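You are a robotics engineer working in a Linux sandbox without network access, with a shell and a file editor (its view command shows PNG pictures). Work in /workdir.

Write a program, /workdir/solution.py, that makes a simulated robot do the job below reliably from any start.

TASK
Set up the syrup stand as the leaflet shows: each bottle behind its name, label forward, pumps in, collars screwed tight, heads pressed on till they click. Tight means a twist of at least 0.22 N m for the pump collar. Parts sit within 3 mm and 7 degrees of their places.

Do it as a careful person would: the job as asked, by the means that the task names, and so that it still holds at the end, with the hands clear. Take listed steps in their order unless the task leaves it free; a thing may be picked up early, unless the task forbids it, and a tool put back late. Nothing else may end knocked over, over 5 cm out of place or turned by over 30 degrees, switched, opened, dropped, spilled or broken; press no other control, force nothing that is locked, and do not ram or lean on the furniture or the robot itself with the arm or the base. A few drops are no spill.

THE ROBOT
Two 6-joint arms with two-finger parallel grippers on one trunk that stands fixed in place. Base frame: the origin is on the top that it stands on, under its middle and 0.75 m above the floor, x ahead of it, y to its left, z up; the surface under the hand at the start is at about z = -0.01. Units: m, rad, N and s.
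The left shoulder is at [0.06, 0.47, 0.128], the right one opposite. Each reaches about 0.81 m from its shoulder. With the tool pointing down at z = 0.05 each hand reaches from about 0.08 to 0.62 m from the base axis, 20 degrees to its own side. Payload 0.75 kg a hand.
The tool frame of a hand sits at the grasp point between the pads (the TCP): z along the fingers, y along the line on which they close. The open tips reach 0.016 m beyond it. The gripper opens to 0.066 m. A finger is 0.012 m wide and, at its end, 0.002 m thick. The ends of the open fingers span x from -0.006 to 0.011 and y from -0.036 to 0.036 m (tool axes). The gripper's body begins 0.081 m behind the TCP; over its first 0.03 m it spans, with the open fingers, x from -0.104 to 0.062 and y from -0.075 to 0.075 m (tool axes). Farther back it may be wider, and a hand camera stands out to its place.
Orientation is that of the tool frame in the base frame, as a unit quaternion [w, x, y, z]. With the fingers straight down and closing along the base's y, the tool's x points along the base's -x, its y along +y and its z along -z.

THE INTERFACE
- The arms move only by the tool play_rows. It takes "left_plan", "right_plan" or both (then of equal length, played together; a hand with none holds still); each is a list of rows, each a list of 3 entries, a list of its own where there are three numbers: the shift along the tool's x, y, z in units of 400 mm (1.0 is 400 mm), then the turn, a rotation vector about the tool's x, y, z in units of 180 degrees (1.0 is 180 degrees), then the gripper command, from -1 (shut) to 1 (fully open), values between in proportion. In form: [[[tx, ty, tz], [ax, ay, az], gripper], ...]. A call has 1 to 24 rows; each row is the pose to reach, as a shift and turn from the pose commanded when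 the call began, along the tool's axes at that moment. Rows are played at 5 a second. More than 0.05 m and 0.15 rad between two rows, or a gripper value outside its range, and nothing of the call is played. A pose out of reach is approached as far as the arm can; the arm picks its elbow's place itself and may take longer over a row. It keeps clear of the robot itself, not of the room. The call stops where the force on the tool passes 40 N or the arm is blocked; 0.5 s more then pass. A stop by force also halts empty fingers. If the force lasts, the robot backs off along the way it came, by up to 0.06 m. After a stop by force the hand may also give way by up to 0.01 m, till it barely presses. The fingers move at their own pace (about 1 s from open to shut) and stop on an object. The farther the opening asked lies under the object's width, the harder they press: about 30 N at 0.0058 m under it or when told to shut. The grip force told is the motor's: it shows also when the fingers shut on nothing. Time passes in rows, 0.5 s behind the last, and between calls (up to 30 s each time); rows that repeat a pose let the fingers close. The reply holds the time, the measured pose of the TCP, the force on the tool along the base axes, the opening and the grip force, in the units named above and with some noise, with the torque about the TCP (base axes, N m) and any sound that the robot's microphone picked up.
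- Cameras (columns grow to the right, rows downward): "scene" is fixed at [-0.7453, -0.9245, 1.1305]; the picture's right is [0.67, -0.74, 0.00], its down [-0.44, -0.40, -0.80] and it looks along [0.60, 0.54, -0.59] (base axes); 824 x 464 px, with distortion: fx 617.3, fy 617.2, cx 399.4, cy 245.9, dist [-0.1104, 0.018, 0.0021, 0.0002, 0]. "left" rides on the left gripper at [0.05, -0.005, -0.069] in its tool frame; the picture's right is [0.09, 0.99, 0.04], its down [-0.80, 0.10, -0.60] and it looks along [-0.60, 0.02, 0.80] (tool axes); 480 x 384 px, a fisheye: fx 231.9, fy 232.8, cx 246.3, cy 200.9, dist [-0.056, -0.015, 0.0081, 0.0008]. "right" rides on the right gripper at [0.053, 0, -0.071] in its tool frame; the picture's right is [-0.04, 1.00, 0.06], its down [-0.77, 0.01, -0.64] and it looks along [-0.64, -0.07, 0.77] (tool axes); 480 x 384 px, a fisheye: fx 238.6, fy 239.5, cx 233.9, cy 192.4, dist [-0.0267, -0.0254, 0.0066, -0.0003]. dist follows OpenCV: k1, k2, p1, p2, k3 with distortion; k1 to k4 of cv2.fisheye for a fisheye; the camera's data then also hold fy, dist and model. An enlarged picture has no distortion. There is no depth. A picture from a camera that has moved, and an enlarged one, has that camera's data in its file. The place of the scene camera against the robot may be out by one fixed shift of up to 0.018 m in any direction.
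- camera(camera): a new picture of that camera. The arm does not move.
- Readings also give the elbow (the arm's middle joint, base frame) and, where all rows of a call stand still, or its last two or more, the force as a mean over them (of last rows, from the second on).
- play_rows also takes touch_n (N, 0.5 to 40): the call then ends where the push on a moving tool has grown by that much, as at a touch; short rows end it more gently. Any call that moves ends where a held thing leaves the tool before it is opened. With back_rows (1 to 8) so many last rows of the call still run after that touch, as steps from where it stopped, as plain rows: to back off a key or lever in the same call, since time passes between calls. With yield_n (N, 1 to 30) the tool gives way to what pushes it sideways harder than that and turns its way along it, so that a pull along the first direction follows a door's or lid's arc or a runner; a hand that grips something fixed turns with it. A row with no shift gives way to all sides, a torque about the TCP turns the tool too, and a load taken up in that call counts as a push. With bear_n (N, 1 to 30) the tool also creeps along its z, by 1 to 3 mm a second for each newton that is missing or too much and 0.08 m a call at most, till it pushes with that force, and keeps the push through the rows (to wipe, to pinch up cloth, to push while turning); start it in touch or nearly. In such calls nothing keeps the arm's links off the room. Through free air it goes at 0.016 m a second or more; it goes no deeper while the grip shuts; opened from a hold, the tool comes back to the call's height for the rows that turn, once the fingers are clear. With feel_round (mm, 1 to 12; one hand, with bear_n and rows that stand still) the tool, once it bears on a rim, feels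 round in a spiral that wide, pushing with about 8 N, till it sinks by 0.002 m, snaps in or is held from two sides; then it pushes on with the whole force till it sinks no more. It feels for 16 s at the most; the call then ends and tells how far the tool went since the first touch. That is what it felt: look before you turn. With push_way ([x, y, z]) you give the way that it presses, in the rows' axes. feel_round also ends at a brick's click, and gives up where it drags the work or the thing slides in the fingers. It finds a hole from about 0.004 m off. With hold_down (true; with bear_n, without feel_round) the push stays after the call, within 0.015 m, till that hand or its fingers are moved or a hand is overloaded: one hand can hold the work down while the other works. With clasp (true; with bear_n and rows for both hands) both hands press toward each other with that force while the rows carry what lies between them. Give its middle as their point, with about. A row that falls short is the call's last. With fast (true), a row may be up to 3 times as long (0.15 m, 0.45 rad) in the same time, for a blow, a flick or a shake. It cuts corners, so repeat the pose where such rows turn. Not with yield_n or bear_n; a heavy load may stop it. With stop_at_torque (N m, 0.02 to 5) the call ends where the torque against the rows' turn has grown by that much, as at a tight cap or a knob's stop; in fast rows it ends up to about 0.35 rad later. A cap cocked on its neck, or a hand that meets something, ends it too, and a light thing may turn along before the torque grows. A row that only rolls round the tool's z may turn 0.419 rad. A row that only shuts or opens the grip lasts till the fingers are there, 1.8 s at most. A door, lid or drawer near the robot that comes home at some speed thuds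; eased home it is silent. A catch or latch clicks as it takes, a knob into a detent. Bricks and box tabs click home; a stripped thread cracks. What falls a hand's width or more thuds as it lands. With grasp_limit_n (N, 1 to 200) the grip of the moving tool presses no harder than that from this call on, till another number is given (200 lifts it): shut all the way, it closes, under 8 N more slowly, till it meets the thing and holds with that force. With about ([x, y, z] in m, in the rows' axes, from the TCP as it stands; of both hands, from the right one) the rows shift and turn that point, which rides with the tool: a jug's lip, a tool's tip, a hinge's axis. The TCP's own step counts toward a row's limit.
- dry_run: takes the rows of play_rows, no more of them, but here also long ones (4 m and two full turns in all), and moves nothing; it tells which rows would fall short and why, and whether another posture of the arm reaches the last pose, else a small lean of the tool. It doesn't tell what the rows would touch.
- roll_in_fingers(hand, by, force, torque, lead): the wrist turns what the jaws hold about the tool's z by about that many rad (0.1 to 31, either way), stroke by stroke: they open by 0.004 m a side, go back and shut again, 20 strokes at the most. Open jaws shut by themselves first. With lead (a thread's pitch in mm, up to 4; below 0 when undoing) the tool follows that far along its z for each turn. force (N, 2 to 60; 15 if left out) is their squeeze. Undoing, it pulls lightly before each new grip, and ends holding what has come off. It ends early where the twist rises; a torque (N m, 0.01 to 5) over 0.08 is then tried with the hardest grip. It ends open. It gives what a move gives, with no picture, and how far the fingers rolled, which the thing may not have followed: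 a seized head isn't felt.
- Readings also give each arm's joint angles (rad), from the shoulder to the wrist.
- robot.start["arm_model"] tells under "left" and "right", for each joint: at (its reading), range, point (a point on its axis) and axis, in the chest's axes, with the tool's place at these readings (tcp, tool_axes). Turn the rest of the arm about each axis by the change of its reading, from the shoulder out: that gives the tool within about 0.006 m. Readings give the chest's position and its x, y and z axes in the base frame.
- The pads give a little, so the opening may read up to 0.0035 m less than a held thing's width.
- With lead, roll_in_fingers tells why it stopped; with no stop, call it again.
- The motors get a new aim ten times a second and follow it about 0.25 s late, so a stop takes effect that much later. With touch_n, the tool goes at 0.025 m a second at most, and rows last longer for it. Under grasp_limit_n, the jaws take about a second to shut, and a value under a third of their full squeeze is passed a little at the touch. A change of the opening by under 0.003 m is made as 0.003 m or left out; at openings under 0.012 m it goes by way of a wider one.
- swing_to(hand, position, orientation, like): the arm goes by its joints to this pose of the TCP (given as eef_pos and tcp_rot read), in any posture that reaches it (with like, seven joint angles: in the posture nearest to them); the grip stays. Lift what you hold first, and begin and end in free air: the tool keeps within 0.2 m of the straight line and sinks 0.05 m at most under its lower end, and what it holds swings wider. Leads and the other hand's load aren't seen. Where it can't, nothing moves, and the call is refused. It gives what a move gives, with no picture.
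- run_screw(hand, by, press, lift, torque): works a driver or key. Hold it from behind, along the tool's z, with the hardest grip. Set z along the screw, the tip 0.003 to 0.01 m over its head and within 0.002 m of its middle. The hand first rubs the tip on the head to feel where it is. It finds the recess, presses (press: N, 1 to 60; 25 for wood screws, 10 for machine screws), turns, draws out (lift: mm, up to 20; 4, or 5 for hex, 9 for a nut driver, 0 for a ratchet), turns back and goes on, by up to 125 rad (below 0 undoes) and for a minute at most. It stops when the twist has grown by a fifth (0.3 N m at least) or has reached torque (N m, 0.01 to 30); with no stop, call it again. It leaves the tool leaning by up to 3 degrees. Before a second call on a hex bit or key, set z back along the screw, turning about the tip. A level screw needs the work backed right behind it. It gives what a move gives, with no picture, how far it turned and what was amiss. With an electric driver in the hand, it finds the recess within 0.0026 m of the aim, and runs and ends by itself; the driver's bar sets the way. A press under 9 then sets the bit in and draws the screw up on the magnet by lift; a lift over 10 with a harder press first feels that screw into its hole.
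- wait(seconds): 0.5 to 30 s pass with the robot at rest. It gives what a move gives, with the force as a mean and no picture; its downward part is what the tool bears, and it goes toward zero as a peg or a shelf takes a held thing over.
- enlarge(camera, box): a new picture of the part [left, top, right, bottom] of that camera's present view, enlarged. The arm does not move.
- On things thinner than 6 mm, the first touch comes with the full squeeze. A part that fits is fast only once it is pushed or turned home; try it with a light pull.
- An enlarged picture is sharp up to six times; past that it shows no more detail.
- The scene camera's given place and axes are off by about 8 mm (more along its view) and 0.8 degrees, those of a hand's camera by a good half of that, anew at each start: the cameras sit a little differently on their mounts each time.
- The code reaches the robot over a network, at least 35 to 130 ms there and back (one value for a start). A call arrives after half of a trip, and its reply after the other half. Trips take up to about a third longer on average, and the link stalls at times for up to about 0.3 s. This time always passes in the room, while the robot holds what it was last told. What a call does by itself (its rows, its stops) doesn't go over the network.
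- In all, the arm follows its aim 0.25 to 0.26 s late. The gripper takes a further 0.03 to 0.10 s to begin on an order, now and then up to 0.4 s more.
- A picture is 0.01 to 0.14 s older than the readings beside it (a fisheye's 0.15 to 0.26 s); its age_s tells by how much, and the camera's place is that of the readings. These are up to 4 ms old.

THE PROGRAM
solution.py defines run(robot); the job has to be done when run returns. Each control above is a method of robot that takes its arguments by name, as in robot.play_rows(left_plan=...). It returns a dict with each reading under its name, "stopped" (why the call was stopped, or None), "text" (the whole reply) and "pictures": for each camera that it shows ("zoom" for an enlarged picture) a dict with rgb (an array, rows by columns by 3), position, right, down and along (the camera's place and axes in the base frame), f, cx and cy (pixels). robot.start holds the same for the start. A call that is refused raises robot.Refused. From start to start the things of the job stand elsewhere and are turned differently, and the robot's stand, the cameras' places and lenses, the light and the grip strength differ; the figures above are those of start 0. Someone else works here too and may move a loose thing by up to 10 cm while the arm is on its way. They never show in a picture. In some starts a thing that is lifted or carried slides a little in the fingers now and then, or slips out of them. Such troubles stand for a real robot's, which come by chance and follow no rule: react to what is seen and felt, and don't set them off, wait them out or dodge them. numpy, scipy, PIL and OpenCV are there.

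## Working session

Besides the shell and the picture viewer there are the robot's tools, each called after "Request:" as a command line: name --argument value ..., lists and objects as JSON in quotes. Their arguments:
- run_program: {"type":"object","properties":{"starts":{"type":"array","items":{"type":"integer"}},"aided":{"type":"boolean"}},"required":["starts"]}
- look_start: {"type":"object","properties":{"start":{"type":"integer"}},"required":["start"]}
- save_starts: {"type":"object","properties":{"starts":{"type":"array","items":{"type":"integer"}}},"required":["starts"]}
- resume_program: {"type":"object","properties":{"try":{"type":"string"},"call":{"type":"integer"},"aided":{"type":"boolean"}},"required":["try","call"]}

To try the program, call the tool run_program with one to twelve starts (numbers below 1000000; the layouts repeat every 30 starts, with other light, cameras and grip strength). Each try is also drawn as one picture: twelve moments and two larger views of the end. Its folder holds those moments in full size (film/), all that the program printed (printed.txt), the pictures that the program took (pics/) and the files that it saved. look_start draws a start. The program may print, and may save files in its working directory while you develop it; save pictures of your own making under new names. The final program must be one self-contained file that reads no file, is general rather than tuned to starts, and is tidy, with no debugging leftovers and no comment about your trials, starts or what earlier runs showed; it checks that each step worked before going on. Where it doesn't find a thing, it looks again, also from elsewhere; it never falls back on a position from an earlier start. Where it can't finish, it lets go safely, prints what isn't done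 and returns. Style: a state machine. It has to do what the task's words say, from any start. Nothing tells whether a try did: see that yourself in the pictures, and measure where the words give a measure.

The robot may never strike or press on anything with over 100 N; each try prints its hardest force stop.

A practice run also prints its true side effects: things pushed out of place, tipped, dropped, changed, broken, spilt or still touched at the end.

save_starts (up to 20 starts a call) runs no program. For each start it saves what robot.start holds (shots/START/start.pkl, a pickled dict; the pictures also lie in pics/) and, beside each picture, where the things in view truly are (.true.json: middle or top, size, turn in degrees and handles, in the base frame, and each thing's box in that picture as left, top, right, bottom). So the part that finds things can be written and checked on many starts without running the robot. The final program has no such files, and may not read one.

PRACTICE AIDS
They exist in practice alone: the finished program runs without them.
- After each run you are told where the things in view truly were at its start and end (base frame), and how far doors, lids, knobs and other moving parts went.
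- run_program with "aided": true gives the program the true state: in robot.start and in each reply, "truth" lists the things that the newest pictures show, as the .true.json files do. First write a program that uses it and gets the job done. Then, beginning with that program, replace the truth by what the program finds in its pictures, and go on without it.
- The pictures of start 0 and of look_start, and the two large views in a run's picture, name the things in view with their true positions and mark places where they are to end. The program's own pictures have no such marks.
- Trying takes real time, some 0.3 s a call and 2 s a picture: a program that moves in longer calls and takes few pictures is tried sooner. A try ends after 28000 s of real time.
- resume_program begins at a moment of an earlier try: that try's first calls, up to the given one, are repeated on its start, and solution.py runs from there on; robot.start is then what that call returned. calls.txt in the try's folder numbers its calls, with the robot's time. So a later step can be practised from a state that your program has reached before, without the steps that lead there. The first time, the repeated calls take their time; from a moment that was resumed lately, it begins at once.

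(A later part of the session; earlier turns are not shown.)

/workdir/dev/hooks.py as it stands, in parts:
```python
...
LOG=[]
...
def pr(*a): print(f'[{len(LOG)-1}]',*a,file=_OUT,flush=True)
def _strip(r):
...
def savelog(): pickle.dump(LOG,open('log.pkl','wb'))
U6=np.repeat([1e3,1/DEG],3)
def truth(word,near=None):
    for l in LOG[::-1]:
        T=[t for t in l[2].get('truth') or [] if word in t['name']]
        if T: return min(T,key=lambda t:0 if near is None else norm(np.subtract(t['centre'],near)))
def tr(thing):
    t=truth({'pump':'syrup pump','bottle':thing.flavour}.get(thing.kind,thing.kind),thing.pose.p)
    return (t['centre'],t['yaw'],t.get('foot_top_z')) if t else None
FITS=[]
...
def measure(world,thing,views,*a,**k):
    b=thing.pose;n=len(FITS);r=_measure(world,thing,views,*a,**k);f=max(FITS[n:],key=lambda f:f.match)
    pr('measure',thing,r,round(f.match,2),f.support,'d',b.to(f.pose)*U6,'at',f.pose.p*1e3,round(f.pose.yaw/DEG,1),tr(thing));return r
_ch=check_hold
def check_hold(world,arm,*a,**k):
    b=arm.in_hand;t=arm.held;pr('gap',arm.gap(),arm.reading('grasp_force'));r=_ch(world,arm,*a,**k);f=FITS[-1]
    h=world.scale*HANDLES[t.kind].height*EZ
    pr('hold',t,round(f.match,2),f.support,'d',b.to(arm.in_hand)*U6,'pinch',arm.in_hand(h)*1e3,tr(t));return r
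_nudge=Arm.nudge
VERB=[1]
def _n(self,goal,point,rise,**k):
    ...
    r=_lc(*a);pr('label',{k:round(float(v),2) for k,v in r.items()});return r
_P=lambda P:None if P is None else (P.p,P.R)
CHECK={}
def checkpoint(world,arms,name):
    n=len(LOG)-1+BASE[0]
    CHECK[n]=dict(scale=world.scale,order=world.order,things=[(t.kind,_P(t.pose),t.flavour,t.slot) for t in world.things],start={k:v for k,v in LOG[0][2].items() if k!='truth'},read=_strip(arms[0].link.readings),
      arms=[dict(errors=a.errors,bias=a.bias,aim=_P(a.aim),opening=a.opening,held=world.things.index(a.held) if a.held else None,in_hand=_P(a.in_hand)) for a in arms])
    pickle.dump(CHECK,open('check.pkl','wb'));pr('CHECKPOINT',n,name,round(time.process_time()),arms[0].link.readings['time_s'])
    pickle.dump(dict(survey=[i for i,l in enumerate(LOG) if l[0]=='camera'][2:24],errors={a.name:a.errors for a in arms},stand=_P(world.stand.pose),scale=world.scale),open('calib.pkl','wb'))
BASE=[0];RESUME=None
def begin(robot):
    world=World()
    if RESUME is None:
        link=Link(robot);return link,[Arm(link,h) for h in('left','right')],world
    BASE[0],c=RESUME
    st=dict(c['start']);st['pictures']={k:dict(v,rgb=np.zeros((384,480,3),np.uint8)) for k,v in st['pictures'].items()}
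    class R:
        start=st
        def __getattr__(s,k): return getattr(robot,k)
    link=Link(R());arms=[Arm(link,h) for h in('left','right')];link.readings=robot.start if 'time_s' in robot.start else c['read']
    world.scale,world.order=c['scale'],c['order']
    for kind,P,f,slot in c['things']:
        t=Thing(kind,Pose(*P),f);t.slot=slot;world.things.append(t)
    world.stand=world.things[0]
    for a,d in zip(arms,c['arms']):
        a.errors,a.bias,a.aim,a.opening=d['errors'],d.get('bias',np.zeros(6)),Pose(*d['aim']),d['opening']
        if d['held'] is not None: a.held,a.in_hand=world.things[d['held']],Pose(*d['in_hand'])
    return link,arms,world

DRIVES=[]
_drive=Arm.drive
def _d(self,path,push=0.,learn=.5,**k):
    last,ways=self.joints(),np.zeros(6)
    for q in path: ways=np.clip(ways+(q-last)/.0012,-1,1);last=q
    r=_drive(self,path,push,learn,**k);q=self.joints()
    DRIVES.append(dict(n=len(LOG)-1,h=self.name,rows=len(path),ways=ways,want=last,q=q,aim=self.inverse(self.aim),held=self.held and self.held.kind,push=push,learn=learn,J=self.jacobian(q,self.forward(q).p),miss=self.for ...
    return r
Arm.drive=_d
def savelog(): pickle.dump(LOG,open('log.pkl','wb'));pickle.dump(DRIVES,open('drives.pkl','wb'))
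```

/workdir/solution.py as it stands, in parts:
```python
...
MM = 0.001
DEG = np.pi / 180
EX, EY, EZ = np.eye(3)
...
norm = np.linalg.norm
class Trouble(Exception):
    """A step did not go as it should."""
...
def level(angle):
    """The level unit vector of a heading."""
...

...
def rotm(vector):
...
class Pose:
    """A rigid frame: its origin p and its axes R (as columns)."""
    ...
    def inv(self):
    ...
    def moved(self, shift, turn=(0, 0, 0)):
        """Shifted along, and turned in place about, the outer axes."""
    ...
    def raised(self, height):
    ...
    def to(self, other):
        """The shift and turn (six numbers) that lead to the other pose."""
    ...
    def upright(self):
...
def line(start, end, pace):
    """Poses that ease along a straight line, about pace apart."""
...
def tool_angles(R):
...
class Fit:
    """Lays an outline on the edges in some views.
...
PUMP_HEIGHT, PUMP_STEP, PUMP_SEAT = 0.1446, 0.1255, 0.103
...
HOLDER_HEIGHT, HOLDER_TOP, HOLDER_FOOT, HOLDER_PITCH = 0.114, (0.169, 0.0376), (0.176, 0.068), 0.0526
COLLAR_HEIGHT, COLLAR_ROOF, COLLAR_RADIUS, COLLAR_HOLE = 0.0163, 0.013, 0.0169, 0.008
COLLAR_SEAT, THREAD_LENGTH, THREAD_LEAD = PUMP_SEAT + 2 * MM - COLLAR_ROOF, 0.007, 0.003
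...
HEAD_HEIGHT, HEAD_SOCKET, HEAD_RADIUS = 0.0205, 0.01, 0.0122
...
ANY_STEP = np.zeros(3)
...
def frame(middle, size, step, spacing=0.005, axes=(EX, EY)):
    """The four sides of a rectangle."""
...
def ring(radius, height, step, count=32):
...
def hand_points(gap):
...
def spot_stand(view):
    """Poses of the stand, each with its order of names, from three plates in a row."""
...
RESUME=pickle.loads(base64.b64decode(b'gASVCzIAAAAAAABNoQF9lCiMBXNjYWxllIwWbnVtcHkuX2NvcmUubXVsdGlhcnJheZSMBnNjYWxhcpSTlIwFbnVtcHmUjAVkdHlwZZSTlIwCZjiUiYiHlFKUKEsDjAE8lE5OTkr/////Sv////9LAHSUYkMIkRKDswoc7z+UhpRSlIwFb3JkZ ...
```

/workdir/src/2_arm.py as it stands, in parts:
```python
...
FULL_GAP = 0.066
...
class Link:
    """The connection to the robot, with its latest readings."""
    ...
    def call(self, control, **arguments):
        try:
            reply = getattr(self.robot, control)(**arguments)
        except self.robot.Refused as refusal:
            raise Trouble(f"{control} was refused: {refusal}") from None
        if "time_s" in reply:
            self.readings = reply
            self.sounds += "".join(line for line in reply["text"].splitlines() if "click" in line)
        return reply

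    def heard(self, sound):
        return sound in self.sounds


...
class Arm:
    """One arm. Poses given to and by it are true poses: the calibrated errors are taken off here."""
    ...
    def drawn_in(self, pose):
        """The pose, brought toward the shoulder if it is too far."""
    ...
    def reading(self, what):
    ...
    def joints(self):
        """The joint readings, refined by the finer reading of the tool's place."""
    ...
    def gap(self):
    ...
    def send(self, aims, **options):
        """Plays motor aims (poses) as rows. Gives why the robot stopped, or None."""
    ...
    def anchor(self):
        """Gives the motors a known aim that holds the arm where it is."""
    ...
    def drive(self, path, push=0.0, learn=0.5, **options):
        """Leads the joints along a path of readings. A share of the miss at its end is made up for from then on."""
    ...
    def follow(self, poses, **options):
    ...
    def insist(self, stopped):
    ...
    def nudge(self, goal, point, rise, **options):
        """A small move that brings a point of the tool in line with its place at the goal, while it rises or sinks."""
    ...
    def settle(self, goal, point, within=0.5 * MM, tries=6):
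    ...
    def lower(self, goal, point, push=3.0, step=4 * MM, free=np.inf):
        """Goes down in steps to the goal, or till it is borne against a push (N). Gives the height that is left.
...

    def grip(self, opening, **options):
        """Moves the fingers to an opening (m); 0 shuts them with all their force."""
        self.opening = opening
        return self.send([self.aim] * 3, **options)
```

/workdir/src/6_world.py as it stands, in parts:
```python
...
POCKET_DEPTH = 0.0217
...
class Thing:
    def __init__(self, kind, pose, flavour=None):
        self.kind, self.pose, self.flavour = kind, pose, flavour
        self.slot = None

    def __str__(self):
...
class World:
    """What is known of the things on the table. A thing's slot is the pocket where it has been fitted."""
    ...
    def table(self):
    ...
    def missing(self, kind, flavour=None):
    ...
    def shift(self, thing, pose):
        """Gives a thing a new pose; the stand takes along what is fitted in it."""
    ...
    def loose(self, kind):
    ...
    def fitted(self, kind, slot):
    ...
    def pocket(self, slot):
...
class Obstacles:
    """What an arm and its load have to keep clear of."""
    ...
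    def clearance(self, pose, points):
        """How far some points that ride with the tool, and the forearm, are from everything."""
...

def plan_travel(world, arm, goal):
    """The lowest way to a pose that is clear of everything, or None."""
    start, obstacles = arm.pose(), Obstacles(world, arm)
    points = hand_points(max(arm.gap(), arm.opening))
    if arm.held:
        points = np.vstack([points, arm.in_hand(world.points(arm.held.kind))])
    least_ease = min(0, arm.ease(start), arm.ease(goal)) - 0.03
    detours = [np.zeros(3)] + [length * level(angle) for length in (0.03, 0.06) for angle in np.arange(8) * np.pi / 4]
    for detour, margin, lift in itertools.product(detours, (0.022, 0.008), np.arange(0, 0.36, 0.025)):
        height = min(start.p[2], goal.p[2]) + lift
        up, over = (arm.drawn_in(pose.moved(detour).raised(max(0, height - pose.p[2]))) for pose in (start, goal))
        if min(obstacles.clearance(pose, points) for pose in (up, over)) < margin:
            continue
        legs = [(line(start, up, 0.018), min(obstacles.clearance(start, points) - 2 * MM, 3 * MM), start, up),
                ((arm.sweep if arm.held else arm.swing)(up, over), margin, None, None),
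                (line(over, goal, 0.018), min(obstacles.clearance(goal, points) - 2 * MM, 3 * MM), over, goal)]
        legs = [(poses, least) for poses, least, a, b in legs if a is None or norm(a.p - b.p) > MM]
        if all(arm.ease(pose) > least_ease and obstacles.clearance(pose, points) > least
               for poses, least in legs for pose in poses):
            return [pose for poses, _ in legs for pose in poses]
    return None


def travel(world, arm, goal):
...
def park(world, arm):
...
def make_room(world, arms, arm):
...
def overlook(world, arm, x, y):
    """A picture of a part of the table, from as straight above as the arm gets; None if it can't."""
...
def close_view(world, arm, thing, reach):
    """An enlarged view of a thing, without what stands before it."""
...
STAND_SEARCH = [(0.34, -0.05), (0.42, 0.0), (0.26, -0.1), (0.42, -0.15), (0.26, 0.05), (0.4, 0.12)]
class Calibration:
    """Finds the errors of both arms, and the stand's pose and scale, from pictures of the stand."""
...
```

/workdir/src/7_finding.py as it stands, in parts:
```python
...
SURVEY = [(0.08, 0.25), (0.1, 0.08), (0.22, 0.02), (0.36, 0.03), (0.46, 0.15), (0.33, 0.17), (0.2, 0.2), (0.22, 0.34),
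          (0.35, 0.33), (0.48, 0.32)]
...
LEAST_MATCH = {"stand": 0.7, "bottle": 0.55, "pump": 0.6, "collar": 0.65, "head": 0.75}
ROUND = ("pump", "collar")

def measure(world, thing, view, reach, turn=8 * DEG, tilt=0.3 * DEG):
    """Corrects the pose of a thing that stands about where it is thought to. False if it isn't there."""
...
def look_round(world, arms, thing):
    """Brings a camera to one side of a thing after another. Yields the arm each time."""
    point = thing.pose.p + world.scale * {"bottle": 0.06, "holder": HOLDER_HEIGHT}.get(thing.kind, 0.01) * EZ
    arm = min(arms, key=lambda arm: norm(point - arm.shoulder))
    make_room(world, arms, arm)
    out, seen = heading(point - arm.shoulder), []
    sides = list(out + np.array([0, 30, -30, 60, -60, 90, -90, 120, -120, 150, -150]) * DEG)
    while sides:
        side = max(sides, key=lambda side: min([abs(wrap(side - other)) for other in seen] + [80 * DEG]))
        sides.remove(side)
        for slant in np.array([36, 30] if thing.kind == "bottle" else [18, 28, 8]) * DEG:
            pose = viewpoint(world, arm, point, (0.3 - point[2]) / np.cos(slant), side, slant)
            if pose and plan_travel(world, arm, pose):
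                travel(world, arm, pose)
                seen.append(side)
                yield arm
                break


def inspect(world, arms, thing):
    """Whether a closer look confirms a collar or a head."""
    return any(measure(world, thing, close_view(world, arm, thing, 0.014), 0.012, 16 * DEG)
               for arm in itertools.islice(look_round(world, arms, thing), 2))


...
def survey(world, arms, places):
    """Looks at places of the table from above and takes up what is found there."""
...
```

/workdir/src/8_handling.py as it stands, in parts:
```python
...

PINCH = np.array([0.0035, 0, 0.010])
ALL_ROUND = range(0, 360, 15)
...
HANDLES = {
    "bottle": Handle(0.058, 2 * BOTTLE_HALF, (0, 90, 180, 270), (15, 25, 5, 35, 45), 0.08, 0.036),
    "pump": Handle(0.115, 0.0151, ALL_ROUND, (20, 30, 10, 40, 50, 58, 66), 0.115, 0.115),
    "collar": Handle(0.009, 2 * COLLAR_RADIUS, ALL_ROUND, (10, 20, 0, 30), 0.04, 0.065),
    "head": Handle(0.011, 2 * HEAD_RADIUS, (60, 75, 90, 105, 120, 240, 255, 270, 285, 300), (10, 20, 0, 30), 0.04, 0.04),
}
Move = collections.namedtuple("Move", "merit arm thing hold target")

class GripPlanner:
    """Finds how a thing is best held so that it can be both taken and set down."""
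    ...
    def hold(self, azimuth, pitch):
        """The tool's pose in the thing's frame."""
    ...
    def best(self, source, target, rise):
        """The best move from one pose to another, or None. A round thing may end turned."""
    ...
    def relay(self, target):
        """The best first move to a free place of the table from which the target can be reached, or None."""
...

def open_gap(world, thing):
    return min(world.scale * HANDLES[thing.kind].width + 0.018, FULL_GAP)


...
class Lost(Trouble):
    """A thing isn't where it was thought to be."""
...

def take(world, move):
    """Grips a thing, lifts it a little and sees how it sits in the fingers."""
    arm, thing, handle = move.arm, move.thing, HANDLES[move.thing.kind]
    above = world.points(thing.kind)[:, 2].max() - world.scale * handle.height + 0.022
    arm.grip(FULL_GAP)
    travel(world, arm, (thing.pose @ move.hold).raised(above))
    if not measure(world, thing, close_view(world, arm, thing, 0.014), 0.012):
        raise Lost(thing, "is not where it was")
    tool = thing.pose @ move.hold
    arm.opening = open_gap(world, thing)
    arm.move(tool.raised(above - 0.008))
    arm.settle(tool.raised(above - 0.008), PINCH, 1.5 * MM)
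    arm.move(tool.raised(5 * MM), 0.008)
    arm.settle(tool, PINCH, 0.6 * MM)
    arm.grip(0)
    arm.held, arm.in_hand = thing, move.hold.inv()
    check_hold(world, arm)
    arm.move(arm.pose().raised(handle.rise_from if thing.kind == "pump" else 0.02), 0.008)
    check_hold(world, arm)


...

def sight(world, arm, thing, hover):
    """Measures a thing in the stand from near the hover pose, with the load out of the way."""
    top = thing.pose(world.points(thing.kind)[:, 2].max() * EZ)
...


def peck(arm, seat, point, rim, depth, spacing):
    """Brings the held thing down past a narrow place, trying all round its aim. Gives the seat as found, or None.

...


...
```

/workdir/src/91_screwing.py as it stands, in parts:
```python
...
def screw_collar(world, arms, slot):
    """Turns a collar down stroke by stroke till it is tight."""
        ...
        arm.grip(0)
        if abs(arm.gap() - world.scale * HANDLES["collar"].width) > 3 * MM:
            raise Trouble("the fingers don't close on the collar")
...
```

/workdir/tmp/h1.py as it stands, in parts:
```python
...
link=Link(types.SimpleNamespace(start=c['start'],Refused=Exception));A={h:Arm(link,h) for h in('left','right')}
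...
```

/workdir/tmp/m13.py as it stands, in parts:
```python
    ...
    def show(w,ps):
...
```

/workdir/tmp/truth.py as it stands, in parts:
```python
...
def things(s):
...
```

View /workdir/tmp/a.png

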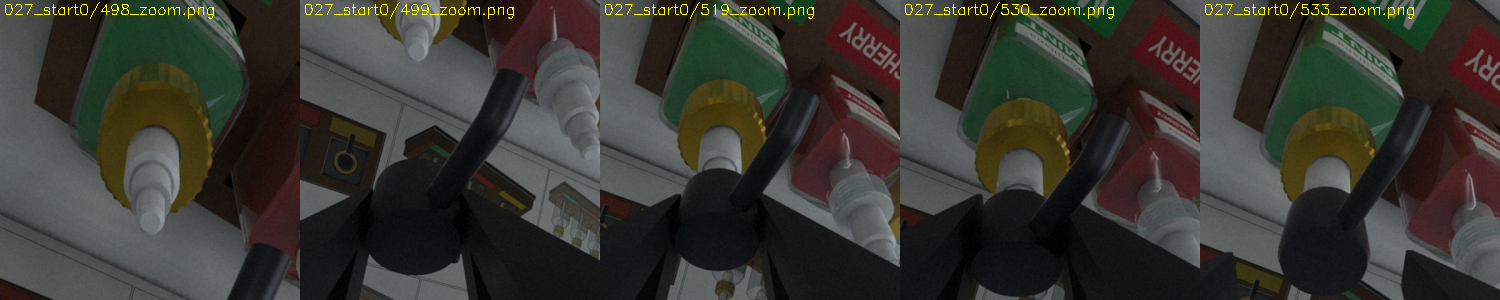

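```bash
cd /workdir
python3 - <<'E'
p='src/2_arm.py';s=open(p).read()
s=s.replace('''"".join(line for line in reply["text"].splitlines() if "click" in line)
        return reply

    def heard(self, sound):
        return sound in self.sounds
''','''"".join(row for row in reply["text"].splitlines() if row.startswith("heard"))
        return reply

    def clicked(self):
        return "snap" in self.sounds or "click" in self.sounds
''')
s=s.replace('''    def grip(self, opening, **options):
        """Moves the fingers to an opening (m); 0 shuts them with all their force."""
        self.opening = opening
        return self.send([self.aim] * 3, **options)
''','''    def relax(self):
        """Stops pushing."""
        self.insist(self.drive([self.joints()] * 2, learn=0))

    def grip(self, opening):
        """Moves the fingers to an opening (m); 0 shuts them with all their force."""
        self.opening = opening
        self.insist(self.send([self.aim] * 3))
''')
open(p,'w').write(s)

p='src/6_world.py';s=open(p).read()
s=s.replace('''        self.slot = None
''','''        self.slot, self.done = None, False
''')
open(p,'w').write(s)

p='src/7_finding.py';s=open(p).read()
s=s.replace('''{"bottle": 0.06, "holder": HOLDER_HEIGHT}.get(thing.kind, 0.01) * EZ''','''EYE_CATCH.get(thing.kind, 0.01) * EZ''')
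s=s.replace('''ROUND = (''','''EYE_CATCH = {"bottle": 0.06, "holder": HOLDER_HEIGHT, "pump": PUMP_STEP}
ROUND = (''')
s=s.replace('''    """Whether a closer look confirms a collar or a head."""''','''    """Whether a closer look confirms a thing."""''')
s+='''def refind_stand(world, arms):
    """Looks for the stand anew. Gives how far it has been moved."""
    stand, before = world.stand, world.stand.pose
    for (x, y), arm in itertools.product([before.p[:2]] + STAND_SEARCH, [arm for arm in arms if not arm.held]):
        make_room(world, arms, arm)
        view = overlook(world, arm, x, y)
        for guess in [before] + [pose for pose, order in spot_stand(view) if order == world.order] if view else []:
            world.shift(stand, Pose([*guess.p[:2], before.p[2]], guess.R))
            if measure(world, stand, close_view(world, arm, stand, 0.02), 0.015):
                return norm(stand.pose.p - before.p)
            world.shift(stand, before)
    raise Trouble("the stand was not found")


'''
s=s.replace('''    arm = min(arms, key=lambda arm: norm(point - arm.shoulder))''','''    arm = min(arms, key=lambda arm: (bool(arm.held), norm(point - arm.shoulder)))''')
open(p,'w').write(s)

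p='src/8_handling.py';s=open(p).read()
s=s.replace('"merit arm thing hold target")','"merit arm thing hold target slot", defaults=[None])')
s=s.replace('''def open_gap(world, thing):''','''def choose_move(world, arms, kind, slots):
    """The next move of a part toward one of the slots, which are tried in their order."""
    moves, pairs = [], []
    for slot in slots:
        seat = world.seat(kind, slot)
        for thing in world.loose(kind):
            if thing.flavour in (None, world.order[slot]):
                planner = GripPlanner(world, arms, thing, slot)
                move = planner.best(thing.pose, seat, planner.handle.rise_to)
                moves += [move._replace(slot=slot)] if move else []
                pairs.append((planner, seat))
        if any(move.merit > 0.2 for move in moves):
            break
    else:
        relays = filter(None, (planner.relay(seat) for planner, seat in pairs if kind != "pump"))
        moves += [move._replace(merit=move.merit / 4) for move in itertools.islice(relays, 1)]
    if not moves:
        raise Trouble(f"no {kind} can be brought to its place")
    return max(moves, key=lambda move: move.merit)


def open_gap(world, thing):''')
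a=s.index('def take(world, move):');b=s.index('def sight(')
s=s[:a]+'''def headroom(world, thing):
    """How far the tool has to rise from its hold on a thing for the fingers to be over it."""
    return world.points(thing.kind)[:, 2].max() - world.scale * HANDLES[thing.kind].height + 0.022


def holds(world, arm, thing):
    """Whether the fingers' gap is that of the thing."""
    return abs(arm.gap() + MM - world.scale * HANDLES[thing.kind].width) < 6 * MM


def take(world, move):
    """Grips a thing, lifts it a little and sees how it sits in the fingers."""
    arm, thing, handle, above = move.arm, move.thing, HANDLES[move.thing.kind], headroom(world, move.thing)
    arm.opening = FULL_GAP
    travel(world, arm, (thing.pose @ move.hold).raised(above))
    if not measure(world, thing, close_view(world, arm, thing, 0.014), 0.012):
        raise Lost(thing, "is not where it was")
    tool = thing.pose @ move.hold
    arm.opening = open_gap(world, thing)
    arm.move(tool.raised(above - 0.008))
    arm.settle(tool.raised(above - 0.008), PINCH, 1.5 * MM)
    arm.move(tool.raised(5 * MM), 0.008)
    arm.settle(tool, PINCH, 0.6 * MM, 4)
    arm.grip(0)
    if not holds(world, arm, thing):
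        raise Lost(thing, "is not in the fingers")
    arm.held, arm.in_hand = thing, move.hold.inv()
    arm.move(arm.pose().raised(handle.rise_from if thing.kind == "pump" else 0.02), 0.008)
    check_hold(world, arm)


def check_hold(world, arm):
    """Measures how the held thing sits in the fingers, where it may have slid and swung."""
    thing, scale = arm.held, world.scale
    if not holds(world, arm, thing):
        raise Trouble(f"the {thing} has left the fingers")
    view = close_view(world, arm, thing, 0.008)
    outline = pump_outline if thing.kind == "pump" else world.outline(thing)
    guess, closing = view.tool @ arm.in_hand, view.tool.R[:, 1]
    axes = np.array([np.cross(closing, guess.R[:, 2]), closing, guess.R[:, 2]])
    pinch = view.tool @ Pose(PINCH)
    swung = [turned for angle in np.arange(-12, 13, 3) * DEG
             for turned in (pinch @ Pose(R=rotm(angle * EY)) @ pinch.inv() @ guess).turned(
                 np.arange(-16, 17, 8) * DEG if thing.kind == "head" else [0])]
    spread = [3 * MM, MM, 3 * MM, 0.3 * DEG, 2 * DEG, {"bottle": 0.2 * DEG, "head": 3 * DEG}.get(thing.kind, 1e-4)]
    fits = [Fit(outline, scale, [view], pose, spread, 2 * MM, axes.T)
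            for pose in [guess] + search(outline, scale, view, swung, 0.01, 2, axes[::2])]
    fit = max(fits, key=lambda fit: fit.match + 0.08 * (fit is fits[0]))
    if fit.match > 0.4:
        arm.in_hand = view.tool.inv() @ fit.pose


def let_go(world, arm):
    """Opens the fingers and draws them up from the thing."""
    arm.relax()
    thing, tool = arm.held, arm.pose()
    thing.pose, arm.held = (tool @ arm.in_hand).upright(), None
    arm.grip(open_gap(world, thing))
    arm.move(arm.drawn_in(tool.raised(headroom(world, thing))), 0.01)


def set_down(world, arm, target):
    """Stands the held thing on the table."""
    travel(world, arm, target.raised(0.02) @ arm.in_hand.inv())
    check_hold(world, arm)
    arm.lower(target.raised(-0.01) @ arm.in_hand.inv(), arm.in_hand.p, 2.0, free=0.013)


'''+s[b:]
a=s.index('def peck(');
s=s[:a]+'''def peck(world, arm, seat, height, rim, depth, spacing, push=2.0):
    """Brings the held thing down past a narrow place, trying all round its aim. Gives the seat as found.

    The narrow place meets the thing at a height on it. Rim over its seat it is borne unless it fits; depth lower it is in.
    """
    for number in range(24):
        aim = seat.moved(spacing * np.sqrt(number) * level(2.4 * number))
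        goal, point = aim.raised(rim - depth) @ arm.in_hand.inv(), arm.in_hand(height * EZ)
        arm.settle(goal.raised(depth + 4 * MM), point, tries=2)
        if arm.lower(goal, point, push, free=depth + 2 * MM) < 1.5 * MM:
            return aim
        arm.nudge(goal, point, arm.off(goal, point)[2] + depth + 4 * MM, learn=0.2)
        if number % 4 == 0:
            check_hold(world, arm)
    raise Trouble(f"the {arm.held} doesn't go in")


def fit_bottle(world, arm, slot, target):
    """Stands the held bottle in its pocket."""
    rim = world.scale * POCKET_DEPTH
    travel(world, arm, target.raised(rim + 0.014) @ arm.in_hand.inv())
    check_hold(world, arm)
    if not measure(world, world.stand, close_view(world, arm, world.stand, 0.005), 0.008, 4 * DEG):
        raise Lost(world.stand, "is not where it was")
    seat = peck(world, arm, world.pocket(slot), 0, rim, 7 * MM, 0.6 * MM)
    if arm.lower(seat.raised(-0.01) @ arm.in_hand.inv(), arm.in_hand.p, 4.0) > 0.016:
        raise Trouble("the bottle doesn't go down in its pocket")


def fit_pump(world, arm, slot, target):
    """Lowers the held pump into its bottle."""
    bottle, scale = world.fitted("bottle", slot), world.scale
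    travel(world, arm, target.raised(scale * PUMP_SEAT + 0.012) @ arm.in_hand.inv())
    check_hold(world, arm)
    if not measure(world, bottle, close_view(world, arm, bottle, 0.008), 0.008, 4 * DEG):
        raise Lost(bottle, "is not where it was")
    goal = Pose(world.seat("pump", slot).p, target.R) @ arm.in_hand.inv()
    arm.settle(goal.raised(scale * PUMP_SEAT + 0.008), arm.in_hand.p, 1.5 * MM)
    arm.move(goal.raised(scale * PUMP_SEAT - 0.012), 0.008)
    if -arm.off(goal, arm.in_hand.p)[2] > scale * PUMP_SEAT - 0.006:
        raise Trouble("the pump's tube misses the bottle")
    arm.move(goal.raised(0.045), 0.008)
    if arm.lower(goal.raised(-0.01), arm.in_hand(0.08 * EZ), 3.0, 6 * MM, free=0.05) > 0.016:
        raise Trouble("the pump doesn't go down in the bottle")


def fit_collar(world, arm, slot, target):
    """Lowers the held collar over the pump onto the bottle's thread."""
    pump, scale = world.fitted("pump", slot), world.scale
    tip = scale * (PUMP_HEIGHT - COLLAR_SEAT)
    if not sight(world, arm, pump, target.raised(tip + 0.012) @ arm.in_hand.inv()):
        raise Lost(pump, "is not where it was")
    check_hold(world, arm)
    rim = scale * (PUMP_STEP - COLLAR_SEAT - COLLAR_ROOF)
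    seat = Pose(pump.pose(scale * PUMP_STEP * EZ), target.R).raised(scale * (COLLAR_SEAT - PUMP_STEP))
    goal = seat @ arm.in_hand.inv()
    arm.move(goal.raised(tip + 0.01), 0.008)
    arm.settle(goal.raised(tip + 0.006), arm.in_hand.p, 1.5 * MM)
    arm.move(goal.raised(rim + 6 * MM), 0.006)
    seat = peck(world, arm, seat, scale * COLLAR_ROOF, rim, 6 * MM, 0.5 * MM)
    arm.lower(seat @ arm.in_hand.inv(), arm.in_hand.p, 4.0)


def fit_head(world, arm, slot, target):
    """Sticks the held head on the pump's tip, far enough for it to stay."""
    pump, socket = world.fitted("pump", slot), world.scale * HEAD_SOCKET
    if not sight(world, arm, pump, target.raised(socket + 0.014) @ arm.in_hand.inv()):
        raise Lost(pump, "is not where it was")
    seat = world.seat("head", slot)
    arm.move(seat.raised(socket + 0.012) @ arm.in_hand.inv(), 0.008)
    check_hold(world, arm)
    arm.link.sounds = ""
    peck(world, arm, seat, 0, socket, 0.5 * socket, 0.6 * MM, push=10.0)


def press_head(world, arm, head):
    """Presses on a head with the shut fingertips, ever harder, till it clicks."""
    top = head.pose(world.scale * HEAD_HEIGHT * EZ)
    R = arm.pose().R
    goal = Pose(top - R @ FINGERTIP, R)
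    arm.move(goal.raised(0.014), 0.008)
    arm.grip(0)
    arm.settle(goal.raised(0.008), FINGERTIP, MM, 3)
    arm.lower(goal.raised(-0.008), FINGERTIP, 4.0, free=0.012)
    for push in range(8, 35, 3):
        if arm.link.clicked() or arm.off(goal, FINGERTIP)[2] > 0.01:
            break
        arm.nudge(goal, FINGERTIP, -MM, push=push, learn=0)
    arm.relax()
    arm.move(goal.raised(0.016), 0.008)
    arm.grip(open_gap(world, head))
'''
s=s.replace('PINCH = np.array([0.0035, 0, 0.010])','PINCH, FINGERTIP = np.array([(0.0035, 0, 0.010), (0.0035, 0, 0.016)])')
open(p,'w').write(s)

p='src/91_screwing.py';s=open(p).read()
import re
s=s.replace('''        if abs(arm.gap() - world.scale * HANDLES["collar"].width) > 3 * MM:''','''        if not grasps(world, arm, collar):''')
open(p,'w').write(s)
p='src/8_handling.py';s=open(p).read()
s=s.replace('holds(world, arm, thing)','grasps(world, arm, thing)')
open(p,'w').write(s)
E
cat > src/92_job.py <<'E'


# ------------------------------------------------------------- state machine

# The leaflet's steps, each with the order in which the slots are best filled.
STEPS = {"bottle": (2, 1, 0), "pump": (0, 1, 2), "collar": (0, 1, 2), "head": (0, 1, 2)}
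MOST_SETBACKS = 6


class Job:
    """Each state is a method that does one step, checks it and gives the next state. Any trouble leads to recover."""

    def __init__(self, robot):
        self.link, self.world = Link(robot), World()
        self.arms = [Arm(self.link, name) for name in ("left", "right")]
        self.calibrated = False
        self.tours = [SURVEY, np.add(SURVEY, 0.04)]
        self.move = self.part = self.trouble = None
        self.setbacks = 0

    def run(self):
        state = self.calibrate
        while state:
            try:
                state = state()
            except Trouble as trouble:
                self.trouble, self.setbacks = trouble, self.setbacks + 1
                state = self.recover if self.setbacks <= MOST_SETBACKS else self.finish

    def calibrate(self):
        for arm in self.arms:
            arm.anchor()
        for arm in self.arms:
            park(self.world, arm)
        Calibration(self.world, self.arms).run()
        self.calibrated = True
        return self.choose

    def choose(self):
        world = self.world
        if not self.calibrated:
            return self.calibrate
        if any(arm.held for arm in self.arms):
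            return self.place
        if self.tours and any(world.missing(kind) for kind in STEPS):
            return self.search
        for kind, slots in STEPS.items():
            parts = {slot: world.fitted(kind, slot) for slot in slots}
            for self.part in parts.values():
                if self.part and not self.part.done:
                    return {"collar": self.screw, "head": self.press}.get(kind, self.check)
            if not all(parts.values()):
                self.move = choose_move(world, self.arms, kind, [slot for slot in slots if not parts[slot]])
                return self.take
        return self.finish

    def search(self):
        survey(self.world, self.arms, self.tours.pop(0))
        return self.choose

    def take(self):
        make_room(self.world, self.arms, self.move.arm)
        take(self.world, self.move)
        return self.place

    def place(self):
        _, arm, thing, _, target, slot = self.move
        make_room(self.world, self.arms, arm)
        if slot is None:
            set_down(self.world, arm, target)
        else:
            fit = {"bottle": fit_bottle, "pump": fit_pump, "collar": fit_collar, "head": fit_head}[thing.kind]
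            seat = self.world.seat(thing.kind, slot)
            fit(self.world, arm, slot, Pose(seat.p, target.R) if thing.kind in ROUND else seat)
        thing.slot = slot
        let_go(self.world, arm)
        return self.choose

    def screw(self):
        screw_collar(self.world, self.arms, self.part.slot)
        return self.accept

    def press(self):
        world, head, arm = self.world, self.part, self.move.arm
        if not self.link.clicked():
            press_head(world, arm, head)
        if not self.link.clicked():
            raise Lost(head, "doesn't click")
        head.pose = Pose(world.seat("head", head.slot).p, head.pose.R)
        return self.check

    def check(self):
        world, part = self.world, self.part
        if not (measure(world, part, close_view(world, self.move.arm, part, 0.01), 0.008) or inspect(world, self.arms, part)):
            raise Lost(part, "is not seen in its place")
        off = world.seat(part.kind, part.slot).to(part.pose)
        return self.accept

    def accept(self):
        self.part.done, self.setbacks = True, 0
        return self.choose

    def recover(self):
        world, lost = self.world, getattr(self.trouble, "thing", None)
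        for arm in self.arms:
            if arm.held and not grasps(world, arm, arm.held):
                arm.held.pose = arm.pose() @ arm.in_hand
                lost, arm.held = arm.held, None
        if lost and lost.slot is None and lost is not world.stand:
            self.forget(lost)
        for arm in self.arms:
            withdraw(world, arm)
        if lost in world.things:
            refind_stand(world, self.arms)
            if lost is not world.stand and not inspect(world, self.arms, lost) and not lost.done:
                self.forget(lost)
        return self.choose

    def forget(self, lost):
        """Strikes a thing from the world, so that it is sought: where it was, round about, and then everywhere."""
        gone = [lost]
        if lost.kind == "pump" and lost.slot is None:
            gone = self.world.loose("pump") + self.world.loose("holder")
        self.world.things = [thing for thing in self.world.things if thing not in gone]
        place = lost.pose.p[:2]
        self.tours = [[place], place + ring(0.09, 0, ANY_STEP, 5)[:, :2], SURVEY]

    def finish(self):
        world = self.world
        for arm in self.arms:
            with contextlib.suppress(Trouble):
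                if arm.held:
                    pass
            with contextlib.suppress(Trouble):
                park(world, arm)
        for kind, slot in itertools.product(STEPS, range(3)):
            part = world.fitted(kind, slot)
            if not (part and part.done):
                print(f"Not done: the {kind} of place {slot + 1} ({self.trouble}).")


def withdraw(world, arm):
    """Frees an empty hand, and draws the hand straight up till it and its load are clear."""
    if not arm.held and arm.opening < FULL_GAP:
        arm.relax()
        arm.grip(min(max(arm.gap() + 0.012, arm.opening), FULL_GAP))
    start, obstacles, points = arm.pose(), Obstacles(world, arm), carried_points(world, arm)
    for rise in np.arange(0, 0.16, 0.01):
        if obstacles.clearance(arm.drawn_in(start.raised(rise)), points) > 0.012:
            break
    if rise:
        arm.insist(arm.follow([arm.drawn_in(pose) for pose in line(start, start.raised(rise), 0.008)]))


def run(robot):
    Job(robot).run()
E
python3 - <<'E'
p='/workdir/src/6_world.py';s=open(p).read()
s=s.replace('''    start, obstacles = arm.pose(), Obstacles(world, arm)
    points = hand_points(max(arm.gap(), arm.opening))
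    if arm.held:
        points = np.vstack([points, arm.in_hand(world.points(arm.held.kind))])
''','''    start, obstacles, points = arm.pose(), Obstacles(world, arm), carried_points(world, arm)
''')
s=s.replace('''def plan_travel(world''','''def carried_points(world, arm):
    """Points over the hand and its load, in the tool frame."""
    hand = hand_points(max(arm.gap(), arm.opening))
    return np.vstack([hand, arm.in_hand(world.points(arm.held.kind))]) if arm.held else hand


def plan_travel(world''')
open(p,'w').write(s)

p='/workdir/dev/hooks.py';s=open(p).read()
s=s.replace("""def check_hold(world,arm,*a,**k):
    b=arm.in_hand;t=arm.held;pr('gap',arm.gap(),arm.reading('grasp_force'));r=_ch(world,arm,*a,**k);f=FITS[-1]
    h=world.scale*HANDLES[t.kind].height*EZ
    pr('hold',t,round(f.match,2),f.support,'d',b.to(arm.in_hand)*U6,'pinch',arm.in_hand(h)*1e3,tr(t));return r""",
"""def check_hold(world,arm,*a,**k):
    b=arm.in_hand;t=arm.held;n=len(FITS);r=_ch(world,arm,*a,**k)
    h=world.scale*HANDLES[t.kind].height*EZ;P=arm.pose()@arm.in_hand
    pr('hold',t,[round(f.match,2) for f in FITS[n:]],'d',np.r_[(arm.in_hand(h)-b(h))*1e3,b.to(arm.in_hand)[3:]/DEG].round(1),'gap',arm.gap(),arm.reading('grasp_force'),'at',(P.p*1e3).round(1),round(P.yaw/DEG,1),round(P.tilt/DEG,1),tr(t));return r""")
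s=s.replace("return (t['centre'],t['yaw'],t.get('foot_top_z')) if t else None","return (t['centre'],t['yaw'],t.get('tilt'),t.get('foot_top_z')) if t else ''")
s=s.replace("    for l in LOG[::-1]:\n        T=","    for l in LOG[:-6:-1]:\n        T=")
s=s.replace("'d',b.to(f.pose)*U6,'at',f.pose.p*1e3,","'d',(b.to(f.pose)*U6).round(1),'at',(f.pose.p*1e3).round(1),")
s=s.replace("VERB=[1]","VERB=[0]")
a=s.index('_P=lambda');b=s.index('DRIVES=[]')
s=s[:a]+s[b:]+'''
_P=lambda P:None if P is None else (P.p,P.R)
_Q=lambda P:None if P is None else Pose(*P)
CHECK={};BASE=[0];RESUME=None;STOP=[None]
def checkpoint(job,name):
    world,arms=job.world,job.arms;n=len(LOG)-1+BASE[0];m=job.move;ix=lambda t:world.things.index(t) if t in world.things else None
    CHECK[n]=dict(name=name,scale=world.scale,order=world.order,things=[(t.kind,_P(t.pose),t.flavour,t.slot,t.done) for t in world.things],start={k:v for k,v in LOG[0][2].items() if k!='truth'},read=_strip(job.link.readings),
      arms=[dict(errors=a.errors,bias=a.bias,aim=_P(a.aim),opening=a.opening,held=ix(a.held),in_hand=_P(a.in_hand)) for a in arms],tours=list(job.tours),sounds=job.link.sounds,part=ix(job.part),
      move=m and (m.merit,arms.index(m.arm),ix(m.thing),_P(m.hold),_P(m.target),m.slot))
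    return n
def restore(robot):
    BASE[0],c=RESUME
    st=dict(c['start']);st['pictures']={k:dict(v,rgb=np.zeros((384,480,3),np.uint8)) for k,v in st['pictures'].items()}
    class R:
        start=st
        def __getattr__(s,k): return getattr(robot,k)
    job=Job(R());world=job.world;job.link.readings=robot.start if 'time_s' in robot.start else c['read']
    world.scale,world.order,job.calibrated,job.tours,job.link.sounds=c['scale'],c['order'],True,c.get('tours',[]),c.get('sounds','')
    for kind,P,f,slot,*done in c['things']:
        t=Thing(kind,Pose(*P),f);t.slot=slot;t.done=done[0] if done else slot is not None;world.things.append(t)
    world.stand=world.things[0];th=lambda i:None if i is None else world.things[i]
    for a,d in zip(job.arms,c['arms']):
        a.errors,a.bias,a.aim,a.opening,a.held,a.in_hand=d['errors'],d.get('bias',np.zeros(6)),Pose(*d['aim']),d['opening'],th(d['held']),_Q(d['in_hand'])
    m=c.get('move');job.part=th(c.get('part'))
    if m: job.move=Move(m[0],job.arms[m[1]],th(m[2]),_Q(m[3]),_Q(m[4]),m[5])
    return job,getattr(job,c.get('name','choose'))
def _state(name,f):
    def g(self):
        n=checkpoint(self,name) if self.calibrated and name not in('accept','recover','finish') and len(LOG)-1+BASE[0] not in CHECK else len(LOG)-1+BASE[0]
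        m=self.move
        if name=='take': pr('TAKE',n,m.thing,m.slot,round(m.merit,2),m.arm.name,(tool_angles((m.thing.pose@m.hold).R)/DEG).round(),round(tool_angles((m.target@m.hold).R)[0]/DEG))
        elif name=='accept': pr('ACCEPT',self.part,self.part.slot,(self.world.seat(self.part.kind,self.part.slot).to(self.part.pose)*U6).round(1),tr(self.part))
        elif name!='choose': pr(name.upper(),n,self.trouble if name=='recover' else '',round(time.process_time()),self.link.readings['time_s'])
        if name=='recover': print(n,self.trouble)
        if STOP[0] and STOP[0](self,name): return None
        return f(self)
    return g
for _n_ in 'calibrate choose search take place screw press check accept recover finish'.split(): setattr(Job,_n_,_state(_n_,getattr(Job,_n_)))
def _wrap(name,show):
    f=globals()[name]
    def g(*a,**k):
        r=f(*a,**k);pr(' ',name,*show(r,*a,**k));return r
    globals()[name]=g
_wrap('gauge_collar',lambda r,w,arm,slot:(round(r*1e3,1),tr(w.fitted('collar',slot))))
_wrap('plan_stroke',lambda r,*a:(r[0].name,len(r[1]),(tool_angles(r[1][0].R)/DEG).round()))
_wrap('twist',lambda r,arm:(round(r,2),arm.gap()))
_lower=Arm.lower
def _l(self,goal,point,*a,**k):
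    n=len(LOG);r=_lower(self,goal,point,*a,**k);pr('  lower',len(LOG)-n,'left',round(r*1e3,1),(self.off(goal,point)*U6).round(1),self.reading('contact_force').round(),tr(self.held) if self.held else '');return r
Arm.lower=_l
def run(robot):
    try:
        if RESUME:
            job,job.calibrate=restore(robot)
            job.run()
        else: Job(robot).run()
    finally:
        savelog();pickle.dump(CHECK,open('check.pkl','wb'))
'''
s=s.replace("job,job.calibrate=restore(robot)","job,first=restore(robot);job.calibrate=first")
open(p,'w').write(s)
E
cd /workdir && ./mk dev/hooks.py && python3 -m pyflakes solution.py 2>/dev/null | head
```

```text
2062 solution.py
```

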